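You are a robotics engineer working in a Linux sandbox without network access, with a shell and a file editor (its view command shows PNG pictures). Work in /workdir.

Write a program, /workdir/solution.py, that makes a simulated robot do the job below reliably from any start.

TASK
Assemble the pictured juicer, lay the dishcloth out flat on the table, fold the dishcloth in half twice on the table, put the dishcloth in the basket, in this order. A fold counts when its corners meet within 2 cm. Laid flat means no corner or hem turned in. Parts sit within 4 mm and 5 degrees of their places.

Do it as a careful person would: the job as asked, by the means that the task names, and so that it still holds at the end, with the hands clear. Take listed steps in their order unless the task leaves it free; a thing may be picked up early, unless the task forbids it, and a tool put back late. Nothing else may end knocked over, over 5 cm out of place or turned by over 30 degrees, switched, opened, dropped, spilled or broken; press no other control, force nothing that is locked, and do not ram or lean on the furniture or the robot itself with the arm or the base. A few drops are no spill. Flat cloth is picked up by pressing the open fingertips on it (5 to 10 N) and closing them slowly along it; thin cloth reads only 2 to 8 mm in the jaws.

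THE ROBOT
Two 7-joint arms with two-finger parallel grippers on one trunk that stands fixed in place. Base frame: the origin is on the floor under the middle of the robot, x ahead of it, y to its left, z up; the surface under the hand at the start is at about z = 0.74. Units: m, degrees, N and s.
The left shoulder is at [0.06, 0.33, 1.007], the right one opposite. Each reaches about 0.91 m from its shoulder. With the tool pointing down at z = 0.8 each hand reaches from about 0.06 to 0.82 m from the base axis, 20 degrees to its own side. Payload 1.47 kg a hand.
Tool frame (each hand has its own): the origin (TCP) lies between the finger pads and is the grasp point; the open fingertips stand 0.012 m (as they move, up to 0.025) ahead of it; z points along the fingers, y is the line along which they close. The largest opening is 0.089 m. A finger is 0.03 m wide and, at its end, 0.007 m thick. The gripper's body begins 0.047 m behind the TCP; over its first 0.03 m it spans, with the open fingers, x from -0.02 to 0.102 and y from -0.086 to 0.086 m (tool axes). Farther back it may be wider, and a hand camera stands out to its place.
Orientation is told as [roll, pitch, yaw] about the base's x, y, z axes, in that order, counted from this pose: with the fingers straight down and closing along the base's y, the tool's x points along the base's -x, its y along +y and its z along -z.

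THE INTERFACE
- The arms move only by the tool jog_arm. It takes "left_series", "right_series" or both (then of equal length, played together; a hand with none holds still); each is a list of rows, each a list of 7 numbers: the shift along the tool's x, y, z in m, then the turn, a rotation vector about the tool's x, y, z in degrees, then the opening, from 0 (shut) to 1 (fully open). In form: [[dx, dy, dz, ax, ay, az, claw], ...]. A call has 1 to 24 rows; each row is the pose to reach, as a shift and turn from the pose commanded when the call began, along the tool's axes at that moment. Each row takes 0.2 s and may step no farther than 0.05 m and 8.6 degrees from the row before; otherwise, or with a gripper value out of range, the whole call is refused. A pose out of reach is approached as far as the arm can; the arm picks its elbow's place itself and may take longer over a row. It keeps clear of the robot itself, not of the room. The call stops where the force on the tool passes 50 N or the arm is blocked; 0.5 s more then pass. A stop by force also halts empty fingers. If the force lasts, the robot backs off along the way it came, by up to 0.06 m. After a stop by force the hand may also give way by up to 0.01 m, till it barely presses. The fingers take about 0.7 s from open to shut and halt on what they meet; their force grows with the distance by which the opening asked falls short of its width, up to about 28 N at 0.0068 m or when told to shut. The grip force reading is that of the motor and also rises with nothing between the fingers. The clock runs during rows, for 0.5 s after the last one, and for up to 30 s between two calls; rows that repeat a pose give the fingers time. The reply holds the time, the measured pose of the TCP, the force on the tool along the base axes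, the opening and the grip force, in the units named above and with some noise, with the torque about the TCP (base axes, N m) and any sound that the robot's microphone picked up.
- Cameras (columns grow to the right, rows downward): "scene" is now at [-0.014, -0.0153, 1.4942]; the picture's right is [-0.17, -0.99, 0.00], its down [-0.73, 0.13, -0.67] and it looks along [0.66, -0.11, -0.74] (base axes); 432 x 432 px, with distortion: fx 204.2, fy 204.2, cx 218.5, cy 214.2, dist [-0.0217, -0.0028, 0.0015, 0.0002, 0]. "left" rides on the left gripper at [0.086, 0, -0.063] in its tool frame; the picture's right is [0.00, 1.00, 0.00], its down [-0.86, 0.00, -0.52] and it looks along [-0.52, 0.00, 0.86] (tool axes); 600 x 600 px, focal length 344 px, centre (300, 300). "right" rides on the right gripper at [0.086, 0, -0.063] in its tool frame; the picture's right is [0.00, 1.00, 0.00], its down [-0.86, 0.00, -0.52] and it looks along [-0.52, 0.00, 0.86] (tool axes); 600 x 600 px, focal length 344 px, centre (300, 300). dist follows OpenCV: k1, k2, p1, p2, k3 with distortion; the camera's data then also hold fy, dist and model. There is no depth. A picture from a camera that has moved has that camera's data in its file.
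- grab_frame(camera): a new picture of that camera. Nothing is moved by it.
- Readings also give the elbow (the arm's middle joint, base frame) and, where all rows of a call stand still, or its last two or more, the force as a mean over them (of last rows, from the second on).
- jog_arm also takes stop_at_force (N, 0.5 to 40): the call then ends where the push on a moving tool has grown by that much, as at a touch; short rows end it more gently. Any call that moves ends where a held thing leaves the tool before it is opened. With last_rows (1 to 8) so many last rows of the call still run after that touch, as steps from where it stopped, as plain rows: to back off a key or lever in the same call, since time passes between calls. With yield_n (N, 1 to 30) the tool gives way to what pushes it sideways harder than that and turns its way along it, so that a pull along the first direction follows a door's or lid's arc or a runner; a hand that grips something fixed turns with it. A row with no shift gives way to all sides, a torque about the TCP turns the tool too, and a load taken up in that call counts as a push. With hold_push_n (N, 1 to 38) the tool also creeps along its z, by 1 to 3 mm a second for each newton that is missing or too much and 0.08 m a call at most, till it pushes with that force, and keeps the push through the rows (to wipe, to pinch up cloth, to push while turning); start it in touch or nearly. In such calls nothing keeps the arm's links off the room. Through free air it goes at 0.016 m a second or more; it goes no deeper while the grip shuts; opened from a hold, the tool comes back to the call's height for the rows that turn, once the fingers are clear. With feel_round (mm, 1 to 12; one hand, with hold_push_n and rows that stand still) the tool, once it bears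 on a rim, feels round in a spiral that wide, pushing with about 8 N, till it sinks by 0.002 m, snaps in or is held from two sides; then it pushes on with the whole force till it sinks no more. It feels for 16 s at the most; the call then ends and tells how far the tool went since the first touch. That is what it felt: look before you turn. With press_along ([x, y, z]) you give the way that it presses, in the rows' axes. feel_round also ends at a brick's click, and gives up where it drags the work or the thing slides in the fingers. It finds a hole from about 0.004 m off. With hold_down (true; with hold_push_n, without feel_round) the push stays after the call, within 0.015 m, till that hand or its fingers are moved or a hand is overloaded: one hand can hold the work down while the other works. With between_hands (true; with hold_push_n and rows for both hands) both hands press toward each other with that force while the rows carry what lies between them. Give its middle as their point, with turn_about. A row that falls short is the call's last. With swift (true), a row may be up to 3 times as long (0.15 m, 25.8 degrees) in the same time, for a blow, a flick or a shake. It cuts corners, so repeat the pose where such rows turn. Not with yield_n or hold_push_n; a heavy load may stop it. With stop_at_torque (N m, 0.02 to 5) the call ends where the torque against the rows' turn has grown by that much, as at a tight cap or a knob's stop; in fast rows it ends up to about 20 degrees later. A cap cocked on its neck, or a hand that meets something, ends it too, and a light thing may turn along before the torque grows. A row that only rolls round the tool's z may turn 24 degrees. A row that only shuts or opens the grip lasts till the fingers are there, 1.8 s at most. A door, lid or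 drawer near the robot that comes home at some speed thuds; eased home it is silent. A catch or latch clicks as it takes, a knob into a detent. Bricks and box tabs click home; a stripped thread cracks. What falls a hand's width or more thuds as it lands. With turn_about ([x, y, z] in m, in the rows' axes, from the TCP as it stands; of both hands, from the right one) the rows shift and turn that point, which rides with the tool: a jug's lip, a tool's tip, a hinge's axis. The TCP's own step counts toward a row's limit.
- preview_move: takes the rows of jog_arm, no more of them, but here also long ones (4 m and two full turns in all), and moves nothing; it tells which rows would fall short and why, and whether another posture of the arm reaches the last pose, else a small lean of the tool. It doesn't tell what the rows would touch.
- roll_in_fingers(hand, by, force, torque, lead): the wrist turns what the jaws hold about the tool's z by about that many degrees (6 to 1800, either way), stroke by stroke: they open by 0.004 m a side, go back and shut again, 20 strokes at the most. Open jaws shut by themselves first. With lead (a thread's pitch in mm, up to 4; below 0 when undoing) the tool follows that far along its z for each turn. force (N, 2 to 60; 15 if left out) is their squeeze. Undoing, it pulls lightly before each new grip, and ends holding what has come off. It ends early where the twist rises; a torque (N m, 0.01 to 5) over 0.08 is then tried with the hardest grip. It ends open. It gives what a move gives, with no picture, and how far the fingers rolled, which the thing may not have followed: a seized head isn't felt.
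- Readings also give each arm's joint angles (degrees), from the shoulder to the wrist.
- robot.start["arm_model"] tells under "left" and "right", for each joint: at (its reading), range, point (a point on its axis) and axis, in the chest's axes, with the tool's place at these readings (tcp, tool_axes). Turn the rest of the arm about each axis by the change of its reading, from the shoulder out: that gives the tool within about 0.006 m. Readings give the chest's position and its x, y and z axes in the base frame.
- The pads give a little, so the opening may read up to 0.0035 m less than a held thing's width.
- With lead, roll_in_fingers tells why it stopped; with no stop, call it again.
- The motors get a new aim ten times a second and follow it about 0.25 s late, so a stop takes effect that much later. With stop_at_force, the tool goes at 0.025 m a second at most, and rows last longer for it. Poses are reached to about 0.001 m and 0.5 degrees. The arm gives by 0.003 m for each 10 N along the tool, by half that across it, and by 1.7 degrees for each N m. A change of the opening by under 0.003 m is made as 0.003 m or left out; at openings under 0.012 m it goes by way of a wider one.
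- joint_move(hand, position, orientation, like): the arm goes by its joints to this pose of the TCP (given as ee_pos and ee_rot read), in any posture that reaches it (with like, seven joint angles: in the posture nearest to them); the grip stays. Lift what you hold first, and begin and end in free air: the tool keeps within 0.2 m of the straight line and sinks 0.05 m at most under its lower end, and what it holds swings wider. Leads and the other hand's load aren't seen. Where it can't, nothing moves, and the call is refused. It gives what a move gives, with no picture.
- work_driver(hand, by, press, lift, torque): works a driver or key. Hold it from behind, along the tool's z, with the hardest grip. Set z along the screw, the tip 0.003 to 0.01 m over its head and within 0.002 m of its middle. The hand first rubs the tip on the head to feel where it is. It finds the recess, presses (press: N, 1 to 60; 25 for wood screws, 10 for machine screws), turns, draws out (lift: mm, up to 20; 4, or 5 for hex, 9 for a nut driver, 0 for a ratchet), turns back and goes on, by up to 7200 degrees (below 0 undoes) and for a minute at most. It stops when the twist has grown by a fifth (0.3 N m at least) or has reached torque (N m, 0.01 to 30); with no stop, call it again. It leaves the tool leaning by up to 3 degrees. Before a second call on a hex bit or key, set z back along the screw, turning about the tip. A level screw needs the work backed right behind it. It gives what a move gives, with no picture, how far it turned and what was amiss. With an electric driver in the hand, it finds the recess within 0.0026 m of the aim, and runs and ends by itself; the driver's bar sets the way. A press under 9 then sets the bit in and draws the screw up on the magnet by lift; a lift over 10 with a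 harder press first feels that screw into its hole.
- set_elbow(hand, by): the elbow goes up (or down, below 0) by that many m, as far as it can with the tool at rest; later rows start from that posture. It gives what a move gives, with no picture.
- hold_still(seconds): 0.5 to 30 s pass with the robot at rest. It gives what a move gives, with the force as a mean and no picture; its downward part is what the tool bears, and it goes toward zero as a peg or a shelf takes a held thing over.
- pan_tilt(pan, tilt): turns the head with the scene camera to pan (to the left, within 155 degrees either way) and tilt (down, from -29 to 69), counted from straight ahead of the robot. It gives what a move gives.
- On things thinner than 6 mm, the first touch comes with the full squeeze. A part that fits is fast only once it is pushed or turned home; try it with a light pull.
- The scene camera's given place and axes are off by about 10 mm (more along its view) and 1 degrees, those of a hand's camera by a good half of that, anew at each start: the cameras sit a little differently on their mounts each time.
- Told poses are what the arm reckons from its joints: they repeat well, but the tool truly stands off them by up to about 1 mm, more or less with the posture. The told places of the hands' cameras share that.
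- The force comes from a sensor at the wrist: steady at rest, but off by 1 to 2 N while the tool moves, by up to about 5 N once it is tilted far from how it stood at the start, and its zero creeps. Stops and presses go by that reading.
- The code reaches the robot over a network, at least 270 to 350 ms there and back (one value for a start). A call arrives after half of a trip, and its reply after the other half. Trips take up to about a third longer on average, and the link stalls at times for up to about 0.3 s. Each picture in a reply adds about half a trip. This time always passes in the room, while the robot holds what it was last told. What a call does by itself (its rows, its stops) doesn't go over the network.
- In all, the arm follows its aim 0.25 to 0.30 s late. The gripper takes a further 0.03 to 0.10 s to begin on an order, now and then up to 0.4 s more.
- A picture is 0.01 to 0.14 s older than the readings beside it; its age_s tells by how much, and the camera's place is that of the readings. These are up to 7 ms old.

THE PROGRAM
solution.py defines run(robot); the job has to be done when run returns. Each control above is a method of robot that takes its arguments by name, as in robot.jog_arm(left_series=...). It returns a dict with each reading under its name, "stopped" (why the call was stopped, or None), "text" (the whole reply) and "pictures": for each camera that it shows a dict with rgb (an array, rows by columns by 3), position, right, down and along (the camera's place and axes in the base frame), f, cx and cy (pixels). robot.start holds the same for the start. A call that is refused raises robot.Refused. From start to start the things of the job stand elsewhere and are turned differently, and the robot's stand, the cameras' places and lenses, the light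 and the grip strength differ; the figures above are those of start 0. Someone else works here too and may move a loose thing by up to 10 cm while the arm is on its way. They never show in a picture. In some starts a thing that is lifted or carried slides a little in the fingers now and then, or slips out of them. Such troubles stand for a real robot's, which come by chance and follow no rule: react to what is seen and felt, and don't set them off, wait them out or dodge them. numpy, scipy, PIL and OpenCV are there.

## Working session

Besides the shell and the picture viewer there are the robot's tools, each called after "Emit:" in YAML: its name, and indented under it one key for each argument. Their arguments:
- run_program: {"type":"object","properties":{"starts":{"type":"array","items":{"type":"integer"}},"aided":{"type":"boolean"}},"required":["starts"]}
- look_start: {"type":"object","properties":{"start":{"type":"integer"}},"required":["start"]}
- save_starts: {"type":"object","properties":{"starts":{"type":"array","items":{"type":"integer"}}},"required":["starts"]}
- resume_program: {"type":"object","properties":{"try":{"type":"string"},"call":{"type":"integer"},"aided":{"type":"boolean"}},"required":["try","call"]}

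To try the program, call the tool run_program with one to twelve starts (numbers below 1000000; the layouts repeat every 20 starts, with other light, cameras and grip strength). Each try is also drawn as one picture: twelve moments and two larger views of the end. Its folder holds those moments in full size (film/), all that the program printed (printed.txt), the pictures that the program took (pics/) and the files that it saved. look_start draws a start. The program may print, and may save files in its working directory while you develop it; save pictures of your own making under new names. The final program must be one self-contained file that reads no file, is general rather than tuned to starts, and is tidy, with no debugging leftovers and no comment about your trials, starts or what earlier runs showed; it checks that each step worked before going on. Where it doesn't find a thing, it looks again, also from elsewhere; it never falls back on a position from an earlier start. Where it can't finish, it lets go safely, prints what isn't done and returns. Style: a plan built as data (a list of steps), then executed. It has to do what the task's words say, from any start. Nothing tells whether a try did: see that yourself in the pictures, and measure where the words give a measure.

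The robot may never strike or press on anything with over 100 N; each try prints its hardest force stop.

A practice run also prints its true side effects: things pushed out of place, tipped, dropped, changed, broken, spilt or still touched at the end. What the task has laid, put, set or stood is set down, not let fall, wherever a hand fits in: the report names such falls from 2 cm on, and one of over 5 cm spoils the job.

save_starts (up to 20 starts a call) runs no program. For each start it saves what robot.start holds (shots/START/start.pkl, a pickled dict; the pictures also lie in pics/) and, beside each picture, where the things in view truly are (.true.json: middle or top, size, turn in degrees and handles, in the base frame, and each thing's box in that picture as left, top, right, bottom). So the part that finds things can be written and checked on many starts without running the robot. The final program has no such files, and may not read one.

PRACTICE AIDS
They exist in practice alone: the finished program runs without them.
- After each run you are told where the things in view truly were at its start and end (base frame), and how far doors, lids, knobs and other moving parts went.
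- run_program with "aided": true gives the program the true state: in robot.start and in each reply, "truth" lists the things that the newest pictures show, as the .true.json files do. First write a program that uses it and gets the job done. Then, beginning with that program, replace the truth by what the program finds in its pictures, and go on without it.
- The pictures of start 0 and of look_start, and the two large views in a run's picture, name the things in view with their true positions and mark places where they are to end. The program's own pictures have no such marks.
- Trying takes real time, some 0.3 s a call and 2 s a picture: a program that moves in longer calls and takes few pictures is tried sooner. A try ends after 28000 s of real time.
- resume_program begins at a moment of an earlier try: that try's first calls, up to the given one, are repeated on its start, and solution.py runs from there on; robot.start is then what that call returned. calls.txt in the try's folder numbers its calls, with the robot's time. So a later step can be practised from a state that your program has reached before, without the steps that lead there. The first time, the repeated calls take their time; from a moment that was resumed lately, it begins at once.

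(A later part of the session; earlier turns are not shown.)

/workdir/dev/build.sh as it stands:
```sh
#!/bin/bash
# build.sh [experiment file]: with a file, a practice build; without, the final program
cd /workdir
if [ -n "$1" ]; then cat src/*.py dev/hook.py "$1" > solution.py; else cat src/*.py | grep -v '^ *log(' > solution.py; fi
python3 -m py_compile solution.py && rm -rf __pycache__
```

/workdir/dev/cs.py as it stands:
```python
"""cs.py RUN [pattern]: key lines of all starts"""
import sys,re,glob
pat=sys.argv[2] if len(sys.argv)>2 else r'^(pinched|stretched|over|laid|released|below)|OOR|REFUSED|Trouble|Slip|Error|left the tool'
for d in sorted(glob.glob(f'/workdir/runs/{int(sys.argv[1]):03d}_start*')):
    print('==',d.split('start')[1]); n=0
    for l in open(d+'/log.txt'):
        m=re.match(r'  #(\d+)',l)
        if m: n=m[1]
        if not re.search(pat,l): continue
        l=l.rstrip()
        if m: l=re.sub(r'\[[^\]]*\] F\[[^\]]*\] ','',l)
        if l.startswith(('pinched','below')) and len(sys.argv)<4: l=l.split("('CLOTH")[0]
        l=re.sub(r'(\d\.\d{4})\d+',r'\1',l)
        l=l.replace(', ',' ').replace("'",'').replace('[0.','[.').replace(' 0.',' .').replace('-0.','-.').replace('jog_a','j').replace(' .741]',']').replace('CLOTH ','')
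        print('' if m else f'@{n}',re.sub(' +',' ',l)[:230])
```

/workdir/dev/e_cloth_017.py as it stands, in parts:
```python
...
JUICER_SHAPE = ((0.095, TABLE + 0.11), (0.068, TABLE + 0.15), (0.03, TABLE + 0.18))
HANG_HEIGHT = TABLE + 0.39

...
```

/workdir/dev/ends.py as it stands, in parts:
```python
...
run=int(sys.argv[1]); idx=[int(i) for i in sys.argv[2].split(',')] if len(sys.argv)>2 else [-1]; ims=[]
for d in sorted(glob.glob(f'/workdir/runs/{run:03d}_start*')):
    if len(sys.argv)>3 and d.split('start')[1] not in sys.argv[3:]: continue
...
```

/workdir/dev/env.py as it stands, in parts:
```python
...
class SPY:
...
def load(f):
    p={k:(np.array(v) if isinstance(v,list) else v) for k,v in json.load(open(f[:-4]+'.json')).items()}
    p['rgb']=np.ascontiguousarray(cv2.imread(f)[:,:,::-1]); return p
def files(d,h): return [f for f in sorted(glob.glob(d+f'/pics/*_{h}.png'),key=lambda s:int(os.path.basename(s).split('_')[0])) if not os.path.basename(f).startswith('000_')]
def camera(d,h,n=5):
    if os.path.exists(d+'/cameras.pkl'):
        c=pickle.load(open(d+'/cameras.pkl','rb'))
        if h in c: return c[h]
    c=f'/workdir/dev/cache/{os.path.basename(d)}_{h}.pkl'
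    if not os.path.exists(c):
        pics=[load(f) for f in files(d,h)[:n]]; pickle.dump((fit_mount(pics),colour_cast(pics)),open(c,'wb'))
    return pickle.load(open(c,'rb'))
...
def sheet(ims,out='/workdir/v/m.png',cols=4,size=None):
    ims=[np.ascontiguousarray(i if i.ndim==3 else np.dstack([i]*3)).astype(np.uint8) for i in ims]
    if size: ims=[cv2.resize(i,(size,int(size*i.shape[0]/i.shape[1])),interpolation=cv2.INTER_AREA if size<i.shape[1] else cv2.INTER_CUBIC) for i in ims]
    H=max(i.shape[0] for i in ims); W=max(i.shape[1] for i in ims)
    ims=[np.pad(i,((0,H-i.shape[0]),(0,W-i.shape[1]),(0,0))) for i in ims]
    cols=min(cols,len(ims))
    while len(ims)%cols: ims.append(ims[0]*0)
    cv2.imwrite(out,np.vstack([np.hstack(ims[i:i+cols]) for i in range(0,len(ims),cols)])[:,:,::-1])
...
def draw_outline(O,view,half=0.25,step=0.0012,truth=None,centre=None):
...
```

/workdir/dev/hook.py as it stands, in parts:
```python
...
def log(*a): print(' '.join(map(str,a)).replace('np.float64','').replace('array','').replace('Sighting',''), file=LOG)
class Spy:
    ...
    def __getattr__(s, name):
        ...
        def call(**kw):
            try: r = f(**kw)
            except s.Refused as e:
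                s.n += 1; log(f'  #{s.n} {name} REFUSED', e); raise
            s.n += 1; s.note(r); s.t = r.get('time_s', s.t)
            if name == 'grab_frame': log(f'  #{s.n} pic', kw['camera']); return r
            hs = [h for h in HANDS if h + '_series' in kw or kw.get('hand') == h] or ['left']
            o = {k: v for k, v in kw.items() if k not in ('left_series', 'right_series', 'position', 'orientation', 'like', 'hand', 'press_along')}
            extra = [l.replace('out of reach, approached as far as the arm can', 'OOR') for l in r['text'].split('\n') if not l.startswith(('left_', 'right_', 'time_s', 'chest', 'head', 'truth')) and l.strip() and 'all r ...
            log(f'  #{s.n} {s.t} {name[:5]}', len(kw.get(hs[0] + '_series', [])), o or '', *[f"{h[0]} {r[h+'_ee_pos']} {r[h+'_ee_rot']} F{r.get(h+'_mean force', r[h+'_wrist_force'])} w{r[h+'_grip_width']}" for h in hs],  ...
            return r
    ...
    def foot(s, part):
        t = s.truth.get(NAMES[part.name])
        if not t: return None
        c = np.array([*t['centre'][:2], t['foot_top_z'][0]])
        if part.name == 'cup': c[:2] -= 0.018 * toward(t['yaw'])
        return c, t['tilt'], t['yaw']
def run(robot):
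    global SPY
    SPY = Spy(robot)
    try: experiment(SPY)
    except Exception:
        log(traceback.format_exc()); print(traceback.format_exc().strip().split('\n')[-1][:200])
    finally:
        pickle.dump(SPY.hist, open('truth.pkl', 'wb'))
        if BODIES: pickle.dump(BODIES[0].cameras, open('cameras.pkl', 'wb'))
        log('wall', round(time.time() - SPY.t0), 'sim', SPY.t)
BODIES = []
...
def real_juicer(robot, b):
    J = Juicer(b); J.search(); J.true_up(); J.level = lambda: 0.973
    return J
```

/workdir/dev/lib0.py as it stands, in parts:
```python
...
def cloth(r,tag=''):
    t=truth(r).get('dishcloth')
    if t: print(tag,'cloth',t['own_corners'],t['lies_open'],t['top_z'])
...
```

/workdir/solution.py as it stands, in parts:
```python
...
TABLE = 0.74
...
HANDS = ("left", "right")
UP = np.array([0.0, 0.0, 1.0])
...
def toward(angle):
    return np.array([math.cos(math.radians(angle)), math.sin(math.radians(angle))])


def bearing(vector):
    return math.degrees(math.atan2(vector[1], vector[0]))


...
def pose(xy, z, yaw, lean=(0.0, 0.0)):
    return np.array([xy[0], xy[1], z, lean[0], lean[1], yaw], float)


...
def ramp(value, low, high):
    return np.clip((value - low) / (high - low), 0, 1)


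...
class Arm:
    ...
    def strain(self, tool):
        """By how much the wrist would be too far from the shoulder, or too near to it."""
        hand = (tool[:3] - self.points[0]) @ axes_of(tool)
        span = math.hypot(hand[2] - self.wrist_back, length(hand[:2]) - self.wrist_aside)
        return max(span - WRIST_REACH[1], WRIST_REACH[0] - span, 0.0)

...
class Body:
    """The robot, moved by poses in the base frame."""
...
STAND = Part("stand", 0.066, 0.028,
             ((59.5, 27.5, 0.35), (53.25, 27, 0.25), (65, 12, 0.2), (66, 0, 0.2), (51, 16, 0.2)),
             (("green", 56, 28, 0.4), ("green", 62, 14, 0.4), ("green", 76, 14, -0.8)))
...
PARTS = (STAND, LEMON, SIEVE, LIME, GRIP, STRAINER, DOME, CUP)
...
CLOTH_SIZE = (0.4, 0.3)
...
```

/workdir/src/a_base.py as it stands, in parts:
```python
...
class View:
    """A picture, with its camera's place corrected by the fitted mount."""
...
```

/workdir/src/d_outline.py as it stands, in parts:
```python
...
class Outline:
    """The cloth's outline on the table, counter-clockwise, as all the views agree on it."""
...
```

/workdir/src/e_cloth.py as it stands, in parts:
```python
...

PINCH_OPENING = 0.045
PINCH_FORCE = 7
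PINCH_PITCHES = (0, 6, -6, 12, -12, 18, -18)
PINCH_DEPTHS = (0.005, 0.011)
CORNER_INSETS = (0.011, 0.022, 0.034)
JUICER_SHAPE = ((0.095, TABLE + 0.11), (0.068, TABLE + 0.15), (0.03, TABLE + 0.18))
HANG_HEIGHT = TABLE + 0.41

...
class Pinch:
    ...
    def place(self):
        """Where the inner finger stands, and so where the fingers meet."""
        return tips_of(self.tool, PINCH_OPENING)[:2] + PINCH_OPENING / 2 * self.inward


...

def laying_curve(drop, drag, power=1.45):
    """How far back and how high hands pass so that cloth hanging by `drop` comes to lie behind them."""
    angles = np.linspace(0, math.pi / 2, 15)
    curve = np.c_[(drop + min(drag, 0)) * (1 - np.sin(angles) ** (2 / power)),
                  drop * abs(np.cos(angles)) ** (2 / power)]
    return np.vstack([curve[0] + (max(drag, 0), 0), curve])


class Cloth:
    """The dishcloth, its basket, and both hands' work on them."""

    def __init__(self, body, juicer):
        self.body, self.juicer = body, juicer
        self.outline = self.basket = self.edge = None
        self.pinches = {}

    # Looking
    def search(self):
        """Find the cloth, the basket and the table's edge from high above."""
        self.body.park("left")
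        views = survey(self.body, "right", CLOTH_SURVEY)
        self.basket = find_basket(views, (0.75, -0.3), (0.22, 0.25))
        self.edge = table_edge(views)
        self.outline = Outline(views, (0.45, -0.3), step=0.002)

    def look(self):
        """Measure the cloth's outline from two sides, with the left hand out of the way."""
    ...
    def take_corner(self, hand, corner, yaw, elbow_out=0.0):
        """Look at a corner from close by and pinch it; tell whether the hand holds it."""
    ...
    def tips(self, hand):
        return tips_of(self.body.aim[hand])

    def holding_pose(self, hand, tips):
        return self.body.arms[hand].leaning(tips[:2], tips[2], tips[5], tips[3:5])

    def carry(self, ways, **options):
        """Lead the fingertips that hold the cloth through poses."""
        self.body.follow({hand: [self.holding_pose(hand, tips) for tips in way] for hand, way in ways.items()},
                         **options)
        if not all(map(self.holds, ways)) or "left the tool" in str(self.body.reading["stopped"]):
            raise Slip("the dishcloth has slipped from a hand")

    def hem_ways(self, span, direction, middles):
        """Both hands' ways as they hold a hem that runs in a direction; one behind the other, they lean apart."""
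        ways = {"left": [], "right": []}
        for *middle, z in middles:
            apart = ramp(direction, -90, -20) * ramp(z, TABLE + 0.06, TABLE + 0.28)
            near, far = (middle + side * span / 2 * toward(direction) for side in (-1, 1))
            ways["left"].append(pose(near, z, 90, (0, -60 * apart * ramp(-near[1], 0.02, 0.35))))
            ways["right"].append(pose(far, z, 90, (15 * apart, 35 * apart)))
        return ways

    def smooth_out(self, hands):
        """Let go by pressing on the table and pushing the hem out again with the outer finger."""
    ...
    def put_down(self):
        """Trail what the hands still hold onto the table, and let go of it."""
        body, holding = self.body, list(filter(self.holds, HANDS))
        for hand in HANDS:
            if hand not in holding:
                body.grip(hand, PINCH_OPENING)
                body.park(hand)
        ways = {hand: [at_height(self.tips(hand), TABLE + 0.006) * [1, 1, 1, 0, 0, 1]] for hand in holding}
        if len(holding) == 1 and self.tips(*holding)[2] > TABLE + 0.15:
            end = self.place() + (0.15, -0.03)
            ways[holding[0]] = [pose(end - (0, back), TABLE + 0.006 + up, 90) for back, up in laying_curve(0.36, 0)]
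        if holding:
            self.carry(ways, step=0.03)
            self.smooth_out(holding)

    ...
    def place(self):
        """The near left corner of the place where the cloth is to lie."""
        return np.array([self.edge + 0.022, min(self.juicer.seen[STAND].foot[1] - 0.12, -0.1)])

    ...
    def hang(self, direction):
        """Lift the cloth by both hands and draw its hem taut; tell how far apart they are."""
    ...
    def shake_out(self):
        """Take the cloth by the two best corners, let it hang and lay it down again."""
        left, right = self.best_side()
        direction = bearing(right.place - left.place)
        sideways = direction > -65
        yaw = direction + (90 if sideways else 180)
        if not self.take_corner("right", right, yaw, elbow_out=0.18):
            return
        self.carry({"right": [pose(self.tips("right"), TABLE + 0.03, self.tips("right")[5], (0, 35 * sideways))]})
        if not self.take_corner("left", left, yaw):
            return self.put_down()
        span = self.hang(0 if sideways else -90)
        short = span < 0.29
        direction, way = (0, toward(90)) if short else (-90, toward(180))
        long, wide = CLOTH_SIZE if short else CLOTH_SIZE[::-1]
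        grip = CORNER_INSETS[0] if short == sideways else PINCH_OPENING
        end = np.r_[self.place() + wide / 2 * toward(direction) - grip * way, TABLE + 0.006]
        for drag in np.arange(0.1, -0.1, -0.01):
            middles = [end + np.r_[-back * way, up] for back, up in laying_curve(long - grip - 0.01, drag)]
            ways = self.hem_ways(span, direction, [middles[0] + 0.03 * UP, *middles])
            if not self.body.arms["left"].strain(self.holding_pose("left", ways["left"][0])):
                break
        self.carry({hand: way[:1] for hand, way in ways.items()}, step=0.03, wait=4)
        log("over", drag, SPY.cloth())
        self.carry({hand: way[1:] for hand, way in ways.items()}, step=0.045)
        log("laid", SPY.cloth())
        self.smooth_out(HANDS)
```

View /workdir/v/m.png

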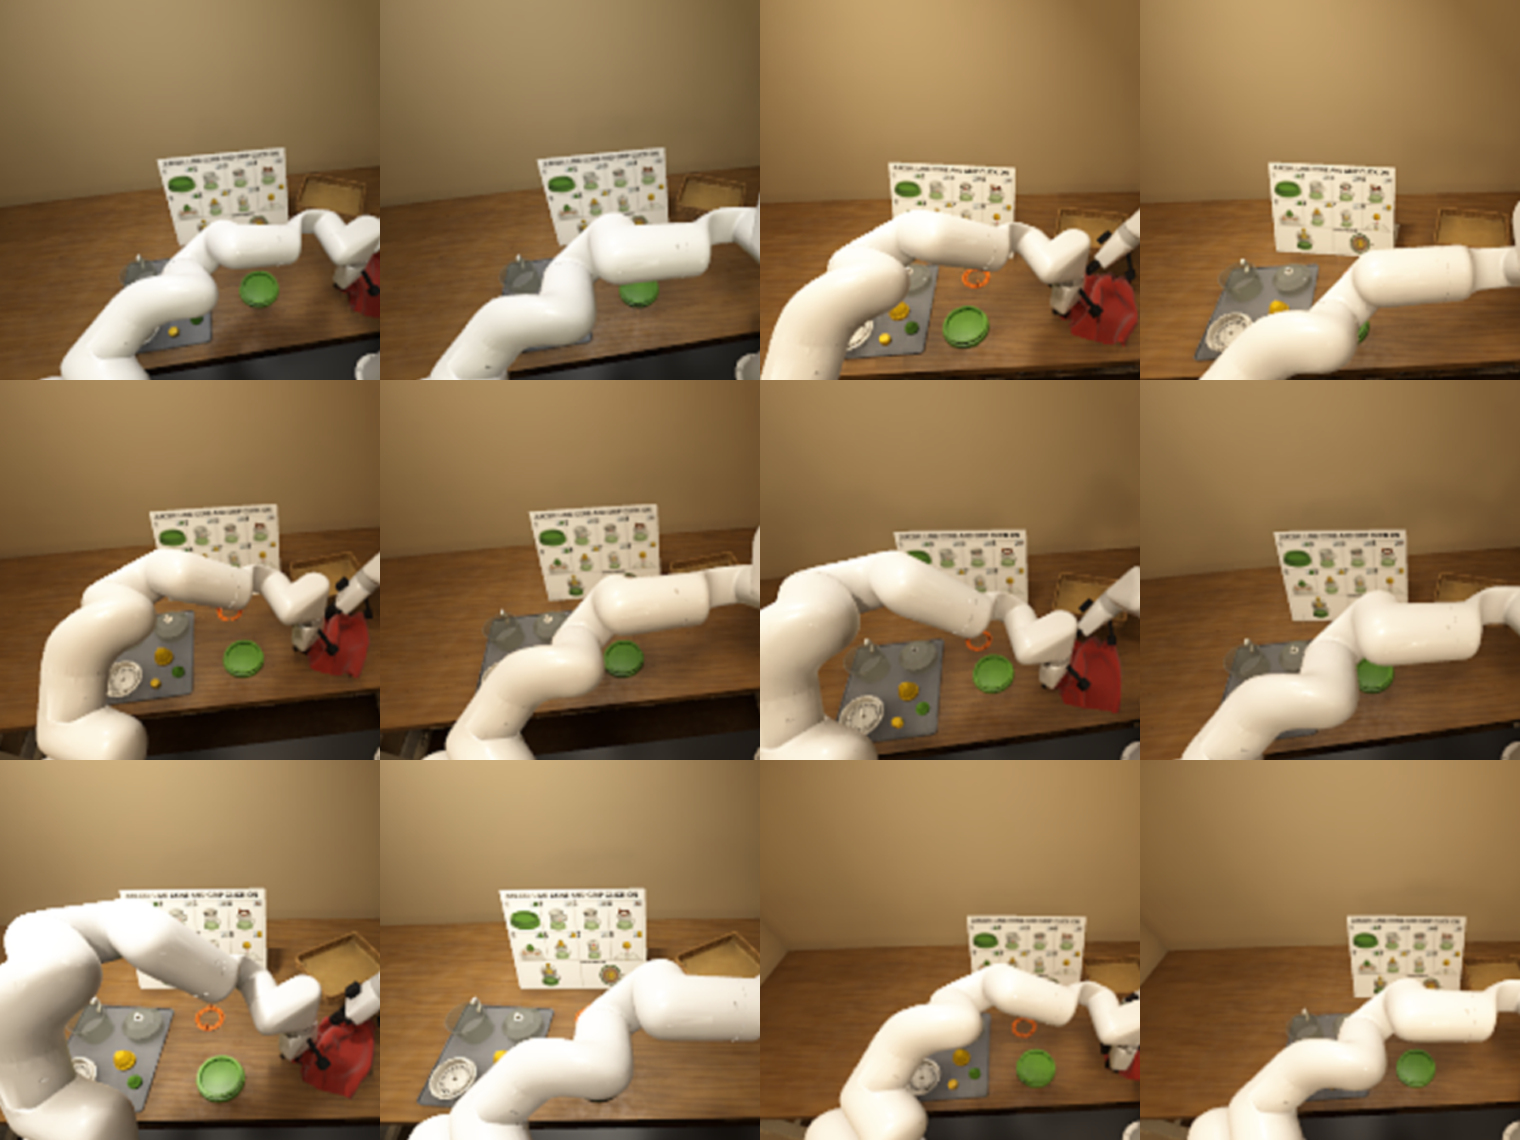

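```bash
cd /workdir && python3 - <<'EOF'
p='src/e_cloth.py'; s=open(p).read()
s=s.replace("CORNER_INSETS = (0.011, 0.022, 0.034)","CORNER_INSETS = (0.016, 0.028, 0.04, 0.055)\nFLAP = PINCH_OPENING + PINCH_DEPTHS[0]")
s=s.replace("PINCH_OPENING = 0.045","PINCH_OPENING = 0.042").replace("PINCH_DEPTHS = (0.005, 0.011)","PINCH_DEPTHS = (0.004, 0.011)").replace("HANG_HEIGHT = TABLE + 0.41","HANG_HEIGHT = TABLE + 0.39")
a=s.index("def laying_curve"); b=s.index("class Cloth:")
s=s[:a]+'''def laying_curve(drop, room, power=1.4):
    """How far back and how high a hand passes so that hanging cloth comes to lie behind it.

    What `room` there is beyond the cloth's `drop` goes into drawing it along, first and last.
    """
    angles, last = np.linspace(0, math.pi / 2, 15), np.clip((room - drop) / 2, 0, 0.025)
    run = min(room, drop)
    curve = np.c_[last + run * (1 - np.sin(angles) ** (2 / power)), (drop - 0.02) * np.cos(angles) ** (2 / power)]
    return np.vstack([(room, curve[0, 1]), curve, (0, 0)])


'''+s[b:]
s=s.replace('''            ways["left"].append(pose(near, z, 90, (0, -60 * apart * ramp(-near[1], 0.02, 0.35))))
            ways["right"].append(pose(far, z, 90, (15 * apart, 35 * apart)))''','''            ways["left"].append(pose(near, z, direction + 180, (0, -60 * apart * ramp(-near[1], 0.02, 0.35))))
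            ways["right"].append(pose(far, z, direction + 180, (15 * apart, 30 * apart)))''')
s=s.replace("pose(end - (0, back), TABLE + 0.006 + up, 90) for back, up in laying_curve(0.36, 0)","pose(end - (0, back), TABLE + 0.006 + up, 180) for back, up in laying_curve(0.36, 0.36)")
a=s.index("        direction = bearing(right.place - left.place)")
s=s[:a]+'''        direction = bearing(right.place - left.place)
        if not self.take_corner("right", right, direction + 180, elbow_out=0.18):
            return
        self.carry({"right": [pose(self.tips("right"), TABLE + 0.03, self.tips("right")[5], (0, 30))]})
        if not self.take_corner("left", left, direction + 180):
            return self.put_down()
        span = self.hang(np.clip(direction, -90, -20))
        direction, way, (long, wide) = ((0, toward(90), CLOTH_SIZE) if span < 0.31
                                        else (-90, toward(180), CLOTH_SIZE[::-1]))
        end = np.r_[self.place() + wide / 2 * toward(direction) - FLAP * way, TABLE + 0.006]
        for room in np.arange(long + 0.05, long - 0.15, -0.01):
            middles = [end + np.r_[-back * way, up] for back, up in laying_curve(long - FLAP, room)]
            ways = self.hem_ways(span, direction, [middles[0] + 0.04 * UP, *middles])
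            if not self.body.arms["left"].strain(self.holding_pose("left", ways["left"][0])):
                break
        self.carry({hand: way[:1] for hand, way in ways.items()}, step=0.03, wait=4)
        log("over", room, SPY.cloth())
        self.carry({hand: way[1:] for hand, way in ways.items()}, step=0.045)
        log("laid", SPY.cloth())
        self.smooth_out(HANDS)
'''
s=s.replace("self.juicer.seen[STAND].foot[1] - 0.12, -0.1)","self.juicer.seen[STAND].foot[1] - 0.125, -0.1)")
open(p,'w').write(s)
p='dev/hook.py'; s=open(p).read()
s=s.replace("            try: r = f(**kw)\n","            keep_state(s.n)\n            try: r = f(**kw)\n")
s=s.replace("        pickle.dump(SPY.hist","        keep_state(SPY.n); pickle.dump(STATES, open('states.pkl', 'wb'))\n        pickle.dump(SPY.hist")
s+='''STATES = {}; LIVE = {}
def _track(cls):
    init = cls.__init__
    def init2(self, *a): init(self, *a); LIVE[cls.__name__] = self
    cls.__init__ = init2
for _c in (Body, Juicer, Cloth): _track(_c)
def _plain(v):
    if isinstance(v, dict): return ('dict', [(_plain(k), _plain(x)) for k, x in v.items()])
    if isinstance(v, (list, tuple)): return (type(v).__name__, [_plain(x) for x in v])
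    if isinstance(v, Part): return ('part', v.name)
    if isinstance(v, (Arm, Sighting, Outline, Corner, Basket, Pinch)): return ('obj', type(v).__name__, _plain(dict(v.__dict__)))
    return ('raw', v)
def _live(v):
    if v[0] == 'dict': return {_live(k): _live(x) for k, x in v[1]}
    if v[0] in ('list', 'tuple'): return {'list': list, 'tuple': tuple}[v[0]](map(_live, v[1]))
    if v[0] == 'part': return next(p for p in PARTS if p.name == v[1])
    if v[0] == 'obj': o = object.__new__(globals()[v[1]]); o.__dict__.update(_live(v[2])); return o
    return v[1]
def keep_state(n):
    STATES[n] = pickle.dumps({k: _plain({a: x for a, x in o.__dict__.items() if a not in ('robot', 'body', 'juicer', 'views', 'level', 'reading')}) for k, o in LIVE.items()})
def restored(robot):
    import base64, zlib
    n, blob = pickle.loads(zlib.decompress(base64.b64decode(STATE))); st = pickle.loads(blob); robot.n = n
    b, J, C = (object.__new__(c) for c in (Body, Juicer, Cloth))
    for o in (b, J, C): o.__dict__.update(_live(st[type(o).__name__])); LIVE[type(o).__name__] = o
    b.robot, b.reading, J.body, J.views, C.body, C.juicer = robot, robot.start, b, [], b, J
    if len(J.stack) < 8: J.level = lambda: 0.973
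    BODIES.append(b)
    return b, J, C
'''
open(p,'w').write(s)
EOF
cat > dev/res.sh <<'EOF'
#!/bin/bash
# res.sh EXPERIMENT RUN START CALL: practice build that begins from the saved state after that call
cd /workdir; dev/build.sh $1 && python3 - $2 $3 $4 <<'PY' >> solution.py
import sys,pickle,zlib,base64
S=pickle.load(open(f'runs/{int(sys.argv[1]):03d}_start{sys.argv[2]}/states.pkl','rb')); n=int(sys.argv[3])
print('STATE =',base64.b64encode(zlib.compress(pickle.dumps((n,S[n])))))
PY
EOF
chmod +x dev/res.sh
cat > dev/x3.py <<'EOF'
def experiment(robot):
    b = Body(robot); C = Cloth(b, real_juicer(robot, b))
    C.search(); C.look()
    for _ in range(2):
        try: C.shake_out()
        except Slip: log('SLIP'); C.put_down()
        if C.look().area > 0.113: break
EOF
dev/build.sh dev/x3.py; python3 -c "
exec(open('/workdir/dev/env.py').read()); print(laying_curve(.354,.42).T)"
```

```text
[[0.42   0.379  0.3635 0.3376 0.3063 0.2716 0.2353 0.1987 0.1632 0.1299 0.0999 0.074  0.053  0.0376 0.0282 0.025  0.    ]
 [0.334  0.334  0.331  0.3221 0.3075 0.2878 0.2633 0.235  0.2036 0.1701 0.1356 0.1013 0.0686 0.039  0.0146 0.     0.    ]]
```

Emit:
run_program:
  starts: [20,21,22,24,26,31]
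  aided: true

```text
start 20: the program ran to its end; ended at 162 s after 67 calls; force stops 0; side effects: none; picture: runs/019_start20/film.png
truly, at the start (base frame, m): juicer stand middle [0.383, -0.042, 0.754], turned -106.0 degrees; juice cup middle [0.483, 0.335, 0.781], turned 10.0 degrees; pip strainer middle [0.307, 0.33, 0.757], turned -90.0 degrees; pulp sieve middle [0.546, 0.028, 0.753], turned 111.0 degrees; lemon cone middle [0.37, 0.21, 0.771], turned -90.0 degrees; dust dome middle [0.487, 0.19, 0.778], turned -90.0 degrees; lime cone middle [0.31, 0.162, 0.761], turned -90.0 degrees; dome grip middle [0.275, 0.226, 0.755], turned -90.0 degrees; dishcloth middle [0.365, -0.425, 0.756], its own corners [[0.492, -0.39, 0.741], [0.434, -0.548, 0.741], [0.263, -0.408, 0.741], [0.329, -0.265, 0.741]], 42% lying open; table top [0.585, 0.165, 0.74], turned 90.0 degrees; linen tray top [0.771, -0.402, 0.745], turned -116.0 degrees; draining tray middle [0.395, 0.262, 0.746], turned -90.0 degrees; leaflet middle [0.715, 0.02, 0.873], turned -90.0 degrees; basket middle [0.771, -0.402, 0.76], turned -116.0 degrees
truly, at the end (base frame, m): juicer stand middle [0.383, -0.042, 0.754], turned -106.0 degrees; juice cup middle [0.483, 0.335, 0.781], turned 10.0 degrees; pip strainer middle [0.307, 0.33, 0.757], turned -90.0 degrees; pulp sieve middle [0.546, 0.028, 0.753], turned 111.0 degrees; lemon cone middle [0.37, 0.21, 0.771], turned -90.0 degrees; dust dome middle [0.487, 0.19, 0.778], turned -90.0 degrees; lime cone middle [0.31, 0.162, 0.761], turned -90.0 degrees; dome grip middle [0.275, 0.226, 0.755], turned -90.0 degrees; dishcloth middle [0.356, -0.359, 0.741], its own corners [[0.501, -0.162, 0.741], [0.5, -0.553, 0.741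], [0.206, -0.553, 0.741], [0.22, -0.197, 0.741]], 96% lying open; table top [0.585, 0.165, 0.74], turned 90.0 degrees; linen tray top [0.771, -0.402, 0.745], turned -116.0 degrees

start 21: the program ran to its end; ended at 156 s after 67 calls; force stops 0; side effects: none; picture: runs/019_start21/film.png
truly, at the start (base frame, m): juicer stand middle [0.459, 0.149, 0.754], turned 21.0 degrees; juice cup middle [0.63, 0.479, 0.781], turned 11.0 degrees; pip strainer middle [0.454, 0.47, 0.757], turned -89.0 degrees; pulp sieve middle [0.651, 0.135, 0.753], turned 15.0 degrees; lemon cone middle [0.52, 0.352, 0.771], turned -89.0 degrees; dust dome middle [0.638, 0.334, 0.778], turned -89.0 degrees; lime cone middle [0.461, 0.302, 0.761], turned -89.0 degrees; dome grip middle [0.425, 0.365, 0.755], turned -89.0 degrees; dishcloth middle [0.515, -0.263, 0.755], its own corners [[0.676, -0.249, 0.741], [0.618, -0.372, 0.741], [0.367, -0.291, 0.741], [0.464, -0.093, 0.741]], 44% lying open; table top [0.735, 0.315, 0.74], turned 90.0 degrees; linen tray top [0.839, -0.284, 0.745], turned -103.0 degrees; draining tray middle [0.544, 0.404, 0.746], turned -89.0 degrees
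truly, at the end (base frame, m): juicer stand middle [0.459, 0.149, 0.754], turned 21.0 degrees; juice cup middle [0.63, 0.479, 0.781], turned 11.0 degrees; pip strainer middle [0.454, 0.47, 0.757], turned -89.0 degrees; pulp sieve middle [0.651, 0.135, 0.753], turned 15.0 degrees; lemon cone middle [0.52, 0.352, 0.771], turned -89.0 degrees; dust dome middle [0.638, 0.334, 0.778], turned -89.0 degrees; lime cone middle [0.461, 0.302, 0.761], turned -89.0 degrees; dome grip middle [0.425, 0.365, 0.755], turned -89.0 degrees; dishcloth middle [0.5, -0.298, 0.741], its own corners [[0.649, -0.098, 0.741], [0.643, -0.493, 0.741], [0.351, -0.494, 0.742], [0.361, -0.104, 0.741]], 100% lying open; table top [0.735, 0.315, 0.74], turned 90.0 degrees; linen tray top [0.839, -0.284, 0.745], turned -103.0 degrees; basket middle [0.839, -0.284, 0.76], turned -103.0 degrees

start 22: the program ran to its end; ended at 164 s after 73 calls; force stops 0; side effects: none; picture: runs/019_start22/film.png
truly, at the start (base frame, m): juicer stand middle [0.43, 0.047, 0.754], turned -60.0 degrees; juice cup middle [0.573, 0.429, 0.781], turned 12.0 degrees; pip strainer middle [0.397, 0.419, 0.757], turned -88.0 degrees; pulp sieve middle [0.64, 0.087, 0.753], turned 80.0 degrees; lemon cone middle [0.464, 0.301, 0.771], turned -88.0 degrees; dust dome middle [0.581, 0.284, 0.778], turned -88.0 degrees; lime cone middle [0.405, 0.251, 0.761], turned -88.0 degrees; dome grip middle [0.368, 0.314, 0.755], turned -88.0 degrees; dishcloth middle [0.467, -0.27, 0.755], its own corners [[0.623, -0.24, 0.741], [0.557, -0.403, 0.741], [0.338, -0.27, 0.741], [0.417, -0.104, 0.741]], 45% lying open; table top [0.685, 0.265, 0.74], turned 90.0 degrees; linen tray top [0.742, -0.302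, 0.745], turned -81.0 degrees; draining tray middle [0.487, 0.354, 0.746], turned -88.0 degrees; basket middle [0.742, -0.302, 0.76], turned -81.0 degrees
truly, at the end (base frame, m): juicer stand middle [0.43, 0.047, 0.754], turned -60.0 degrees; juice cup middle [0.573, 0.429, 0.781], turned 12.0 degrees; pip strainer middle [0.397, 0.419, 0.757], turned -88.0 degrees; pulp sieve middle [0.64, 0.087, 0.753], turned 80.0 degrees; lemon cone middle [0.464, 0.301, 0.771], turned -88.0 degrees; dust dome middle [0.581, 0.284, 0.778], turned -88.0 degrees; lime cone middle [0.405, 0.251, 0.761], turned -88.0 degrees; dome grip middle [0.368, 0.314, 0.755], turned -88.0 degrees; dishcloth middle [0.478, -0.297, 0.741], its own corners [[0.618, -0.096, 0.741], [0.628, -0.488, 0.742], [0.334, -0.498, 0.741], [0.333, -0.102, 0.742]], 99% lying open; table top [0.685, 0.265, 0.74], turned 90.0 degrees; linen tray top [0.742, -0.302, 0.745], turned -81.0 degrees; basket middle [0.742, -0.302, 0.76], turned -81.0 degrees

start 24: the program ran to its end; ended at 241 s after 98 calls; force stops 0; side effects: none; picture: runs/019_start24/film.png
truly, at the start (base frame, m): juicer stand middle [0.409, 0.132, 0.754], turned -135.0 degrees; juice cup middle [0.533, 0.485, 0.781], turned 10.0 degrees; pip strainer middle [0.357, 0.48, 0.757], turned -90.0 degrees; pulp sieve middle [0.585, 0.166, 0.753], turned 167.0 degrees; lemon cone middle [0.42, 0.36, 0.771], turned -90.0 degrees; dust dome middle [0.537, 0.34, 0.778], turned -90.0 degrees; lime cone middle [0.36, 0.312, 0.761], turned -90.0 degrees; dome grip middle [0.325, 0.376, 0.755], turned -90.0 degrees; dishcloth middle [0.435, -0.23, 0.756], its own corners [[0.542, -0.156, 0.741], [0.561, -0.325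, 0.741], [0.343, -0.262, 0.741], [0.327, -0.099, 0.741]], 42% lying open; table top [0.635, 0.315, 0.74], turned 90.0 degrees; linen tray top [0.765, -0.295, 0.745], turned -77.0 degrees; draining tray middle [0.445, 0.412, 0.746], turned -90.0 degrees; leaflet middle [0.767, 0.165, 0.873], turned -88.0 degrees; basket middle [0.765, -0.295, 0.76], turned -77.0 degrees
truly, at the end (base frame, m): juicer stand middle [0.409, 0.132, 0.754], turned -135.0 degrees; juice cup middle [0.533, 0.485, 0.781], turned 10.0 degrees; pip strainer middle [0.357, 0.48, 0.757], turned -90.0 degrees; pulp sieve middle [0.585, 0.166, 0.753], turned 167.0 degrees; lemon cone middle [0.42, 0.36, 0.771], turned -90.0 degrees; dust dome middle [0.537, 0.34, 0.778], turned -90.0 degrees; lime cone middle [0.36, 0.312, 0.761], turned -90.0 degrees; dome grip middle [0.325, 0.376, 0.755], turned -90.0 degrees; dishcloth middle [0.397, -0.268, 0.747], its own corners [[0.445, -0.138, 0.741], [0.568, -0.416, 0.743], [0.346, -0.454, 0.743], [0.351, -0.134, 0.745]], 62% lying open; table top [0.635, 0.315, 0.74], turned 90.0 degrees; linen tray top [0.765, -0.295, 0.745], turned -77.0 degrees; draining tray middle [0.445, 0.412, 0.746], turned -90.0 degrees

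start 26: the program ran to its end; ended at 227 s after 95 calls; force stops 0; side effects: none; picture: runs/019_start26/film.png
truly, at the start (base frame, m): juicer stand middle [0.442, -0.045, 0.754], turned -112.0 degrees; juice cup middle [0.583, 0.335, 0.781], turned 10.0 degrees; pip strainer middle [0.407, 0.33, 0.757], turned -90.0 degrees; pulp sieve middle [0.615, -0.029, 0.753], turned -109.0 degrees; lemon cone middle [0.47, 0.21, 0.771], turned -90.0 degrees; dust dome middle [0.587, 0.19, 0.778], turned -90.0 degrees; lime cone middle [0.41, 0.162, 0.761], turned -90.0 degrees; dome grip middle [0.375, 0.226, 0.755], turned -90.0 degrees; dishcloth middle [0.471, -0.455, 0.75], its own corners [[0.592, -0.414, 0.741], [0.554, -0.567, 0.741], [0.348, -0.469, 0.741], [0.396, -0.295, 0.741]], 45% lying open; table top [0.685, 0.165, 0.74], turned 90.0 degrees; linen tray top [0.85, -0.393, 0.745], turned -72.0 degrees; draining tray middle [0.495, 0.262, 0.746], turned -90.0 degrees; leaflet middle [0.809, 0.028, 0.873], turned -86.0 degrees
truly, at the end (base frame, m): juicer stand middle [0.442, -0.045, 0.754], turned -112.0 degrees; juice cup middle [0.583, 0.335, 0.781], turned 10.0 degrees; pip strainer middle [0.407, 0.33, 0.757], turned -90.0 degrees; pulp sieve middle [0.615, -0.029, 0.753], turned -109.0 degrees; lemon cone middle [0.47, 0.21, 0.771], turned -90.0 degrees; dust dome middle [0.587, 0.19, 0.778], turned -90.0 degrees; lime cone middle [0.41, 0.162, 0.761], turned -90.0 degrees; dome grip middle [0.375, 0.226, 0.755], turned -90.0 degrees; dishcloth middle [0.499, -0.249, 0.752], its own corners [[0.607, -0.15, 0.741], [0.578, -0.351, 0.757], [0.505, -0.423, 0.747], [0.34, -0.124, 0.741]], 44% lying open; table top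 [0.685, 0.165, 0.74], turned 90.0 degrees; linen tray top [0.85, -0.393, 0.745], turned -72.0 degrees; leaflet middle [0.809, 0.028, 0.873], turned -86.0 degrees

start 31: the program ran to its end; ended at 250 s after 101 calls; force stops 0; side effects: none; picture: runs/019_start31/film.png
truly, at the start (base frame, m): juicer stand middle [0.308, -0.037, 0.754], turned -59.0 degrees; juice cup middle [0.465, 0.34, 0.781], turned 11.0 degrees; pip strainer middle [0.289, 0.33, 0.757], turned -89.0 degrees; pulp sieve middle [0.478, -0.001, 0.753], turned -6.0 degrees; lemon cone middle [0.355, 0.212, 0.771], turned -89.0 degrees; dust dome middle [0.473, 0.195, 0.778], turned -89.0 degrees; lime cone middle [0.296, 0.162, 0.761], turned -89.0 degrees; dome grip middle [0.26, 0.225, 0.755], turned -89.0 degrees; dishcloth middle [0.39, -0.387, 0.757], its own corners [[0.493, -0.309, 0.741], [0.507, -0.481, 0.741], [0.284, -0.439, 0.742], [0.269, -0.26, 0.741]], 41% lying open; table top [0.585, 0.165, 0.74], turned 90.0 degrees; linen tray top [0.706, -0.408, 0.745], turned -86.0 degrees; draining tray middle [0.379, 0.264, 0.746], turned -89.0 degrees; basket middle [0.706, -0.408, 0.76], turned -86.0 degrees; leaflet middle [0.717, -0.022, 0.873], turned -93.0 degrees
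truly, at the end (base frame, m): juicer stand middle [0.308, -0.037, 0.754], turned -59.0 degrees; juice cup middle [0.465, 0.34, 0.781], turned 11.0 degrees; pip strainer middle [0.289, 0.33, 0.757], turned -89.0 degrees; pulp sieve middle [0.478, -0.001, 0.753], turned -6.0 degrees; lemon cone middle [0.355, 0.212, 0.771], turned -89.0 degrees; dust dome middle [0.473, 0.195, 0.778], turned -89.0 degrees; lime cone middle [0.296, 0.162, 0.761], turned -89.0 degrees; dome grip middle [0.26, 0.225, 0.755], turned -89.0 degrees; dishcloth middle [0.314, -0.375, 0.745], its own corners [[0.334, -0.19, 0.741], [0.496, -0.396, 0.754], [0.321, -0.613, 0.745], [0.368, -0.36, 0.741]], 56% lying open; table top [0.585, 0.165, 0.74], turned 90.0 degrees
```

```bash
cd /workdir && cat > dev/looks.py <<'EOF'
"""looks.py RUN [starts]: top-down crop of every look() of the right camera"""
exec(open('/workdir/dev/env.py').read())
import re
run=int(sys.argv[1]); ims=[]; sel=[a for a in sys.argv[2:] if a.isdigit()]; last=[int(a) for a in sys.argv[2:] if a[0]=='-']
for d in sorted(glob.glob(f'/workdir/runs/{run:03d}_start*')):
    if sel and d.split('start')[1] not in sel: continue
    F=files(d,'right'); cam=camera(d,'right'); k=0; idx=[]
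    for l in open(d+'/log.txt'):
        if 'pic right' in l: k+=1; n=re.match(r'  #(\d+)',l)[1]
        if l.startswith('look'): idx.append((k-1,n))
    off=len(F)-k
    for i,n in (idx[last[0]:] if last else idx):
        V=[View(load(F[j+off]),*cam) for j in (i-1,i)]
        try: O=Outline(V,(0.45,-0.3))
        except Trouble: continue
        half=max(0.13,O.size[0]*0.6); im=draw_outline(O,V[0],half=half,step=half/200)
        cv2.putText(im,'%s @%s %.3f %.3fx%.3f'%(d.split('start')[1],n,O.area,*O.size),(5,16),0,.6,(255,255,255),2); ims.append(im)
sheet(ims,cols=5 if len(ims)>8 else 4,size=300 if len(ims)>8 else 340)
EOF
python3 dev/looks.py 19; python3 dev/cs.py 019 '^(pinched|stretched|over|laid|released|SLIP)|OOR|REFUSED|Trouble|Slip|Error|left the tool' | cut -c1-150
```

```text
== 20
@44 pinched right .0036 
@51 pinched left .0023 
@55 stretched .2330 2.6168 ([[.491 -.36 1.095] [.486 -.369 .772] [.254 -.199 .776] [.279 -.196 1.111]] .09 1.139)
@56 over .3499 ([[.49 -.55 1.094] [.485 -.554 .765] [.196 -.562 .779] [.225 -.565 1.093]] .09 1.127)
@57 laid ([[.502 -.202] [.495 -.56] [.202 -.553] [.226 -.198]] .94 .757)
@59 released ([[.501 -.162] [.5 -.553] [.206 -.553] [.22 -.197]] .96 .753)
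== 21
@44 pinched right .0023 
@51 pinched left .0023 
@55 stretched .2620 1.2999 ([[.652 -.294 1.122] [.63 -.316 .782] [.411 -.133 .772] [.419 -.134 1.111]] .08 1.142)
@56 over .3799 ([[.651 -.512 1.117] [.646 -.517 .772] [.356 -.52 .766] [.372 -.536 1.101]] .09 1.131)
@57 laid ([[.65 -.131] [.643 -.493] [.351 -.495 .742] [.37 -.131]] .92 .76)
@59 released ([[.649 -.098] [.643 -.493] [.351 -.494 .742] [.361 -.104]] 1.0 .747)
== 22
@44 pinched right .0025 
@51 pinched left .0032 
@55 stretched .2430 .0166 ([[.613 -.295 1.116] [.607 -.292 .782] [.356 -.156 .776] [.377 -.142 1.111]] .09 1.141)
@57 stretched .2531 .3108 ([[.617 -.298 1.116] [.613 -.296 .782] [.366 -.154 .773] [.379 -.143 1.111]] .09 1.141)
@59 stretched .2582 .2195 ([[.619 -.3 1.116] [.616 -.298 .782] [.371 -.154 .772] [.384 -.145 1.113]] .09 1.142)
@61 stretched .2617 1.5429 ([[.62 -.301 1.116] [.617 -.297 .782] [.374 -.154 .772] [.383 -.146 1.111]] .08 1.142)
@62 over .3899 ([[.621 -.524 1.121] [.622 -.575 .774] [.337 -.535 .756] [.337 -.541 1.088]] .1 1.136)
@63 laid ([[.618 -.131] [.629 -.491 .742] [.336 -.504] [.341 -.126]] .92 .76)
@65 released ([[.618 -.096] [.628 -.488 .742] [.334 -.498] [.333 -.102 .742]] .99 .757)
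== 24
@43 pinched right .0014 
@50 pinched left .0029 
@54 stretched .3168 2.5456 ([[.466 -.202 .983] [.567 -.285 .939] [.441 -.256 .862] [.269 -.152 1.118]] .16 1.147)
@55 over .35 ([[.687 -.324 .876] [.638 -.461 .832] [.662 -.332 .748] [.666 -.13 1.016]] .15 1.039)
@56 laid ([[.458 -.346 .742] [.447 -.468] [.562 -.352] [.316 -.129 .742]] .45 .772)
@58 released ([[.493 -.338 .742] [.481 -.463] [.594 -.339] [.304 -.146 .742]] .46 .769)
@72 pinched right .0022 
@79 pinched left .0029 
@83 stretched .3624 2.6544 ([[.447 -.225 1.018] [.539 -.292 .858] [.581 -.309 1.118] [.269 -.109 1.119]] .13 1.151)
@84 over .35 ([[.551 -.133 .838] [.658 -.441 .746] [.659 -.477 1.006] [.663 -.108 1.014]] .14 1.04)
  #85 211.7 j 18 l [.3024 -.1148 .7699] w0.0029 r [.3025 -.4792 .7693] w0.0 STOP stopped in row 18 (right hand): the held thing left the tool
@85 SLIP
@91 released ([[.445 -.138] [.568 -.416 .743] [.346 -.454 .743] [.351 -.134 .745]] .62 .779)
== 26
@44 pinched right .0036 
@51 pinched left .0036 
@55 stretched .2445 .0921 ([[.602 -.365 1.124] [.559 -.37 .947] [.525 -.308 .849] [.355 -.22 1.116]] .15 1.142)
@57 stretched .2515 -.0151 ([[.605 -.368 1.123] [.562 -.375 .947] [.537 -.313 .849] [.373 -.213 1.116]] .15 1.142)
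@59 stretched .2643 .3123 ([[.607 -.366 1.117] [.57 -.373 .947] [.529 -.317 .849] [.367 -.211 1.114]] .15 1.141)
@61 stretched .2693 2.1523 ([[.614 -.362 1.121] [.575 -.371 .945] [.523 -.32 .849] [.357 -.222 1.106]] .15 1.14)
@62 over .3299 ([[.608 -.532 1.111] [.58 -.568 .927] [.507 -.552 .833] [.318 -.559 1.091]] .15 1.126)
@63 laid ([[.609 -.211 .743] [.582 -.35 .755] [.505 -.423 .747] [.318 -.19]] .35 .796)
@65 released ([[.609 -.162] [.581 -.35 .756] [.505 -.423 .747] [.321 -.135]] .43 .791)
@79 pinched right .004 
@89 released ([[.607 -.15] [.578 -.351 .757] [.505 -.423 .747] [.34 -.124]] .44 .788)
== 31
@44 pinched right .0029 
@51 pinched left .0029 
@55 stretched .2285 -.0517 ([[.508 -.324 1.112] [.533 -.312 .784] [.259 -.23 .771] [.259 -.235 1.109]] .09 1.14)
@57 stretched .2341 -.0354 ([[.511 -.326 1.111] [.535 -.318 .783] [.263 -.229 .77] [.274 -.243 1.106]] .08 1.139)
@59 stretched .2537 -.1251 ([[.52 -.33 1.111] [.539 -.348 .784] [.501 -.377] [.442 -.297 .926]] .11 1.14)
@60 SLIP
@66 released ([[.389 -.165] [.4 -.522 .742] [.43 -.493 .745] [.301 -.339]] .39 .776)
@78 pinched right .0021 
@85 pinched left .0021 
@89 stretched .3985 2.5543 ([[.358 -.105 1.094] [.4 -.31 .883] [.442 -.5 1.023] [.369 -.283 .984]] .12 1.147)
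@90 over .35 ([[.619 -.191 .992] [.623 -.388 .77] [.602 -.592 .91] [.605 -.361 .868]] .11 1.035)
@91 laid ([[.281 -.198 .742] [.497 -.396 .754] [.318 -.62 .745] [.368 -.358]] .59 .764)
@93 released ([[.334 -.19] [.496 -.396 .754] [.321 -.613 .745] [.368 -.36]] .56 .772)
```

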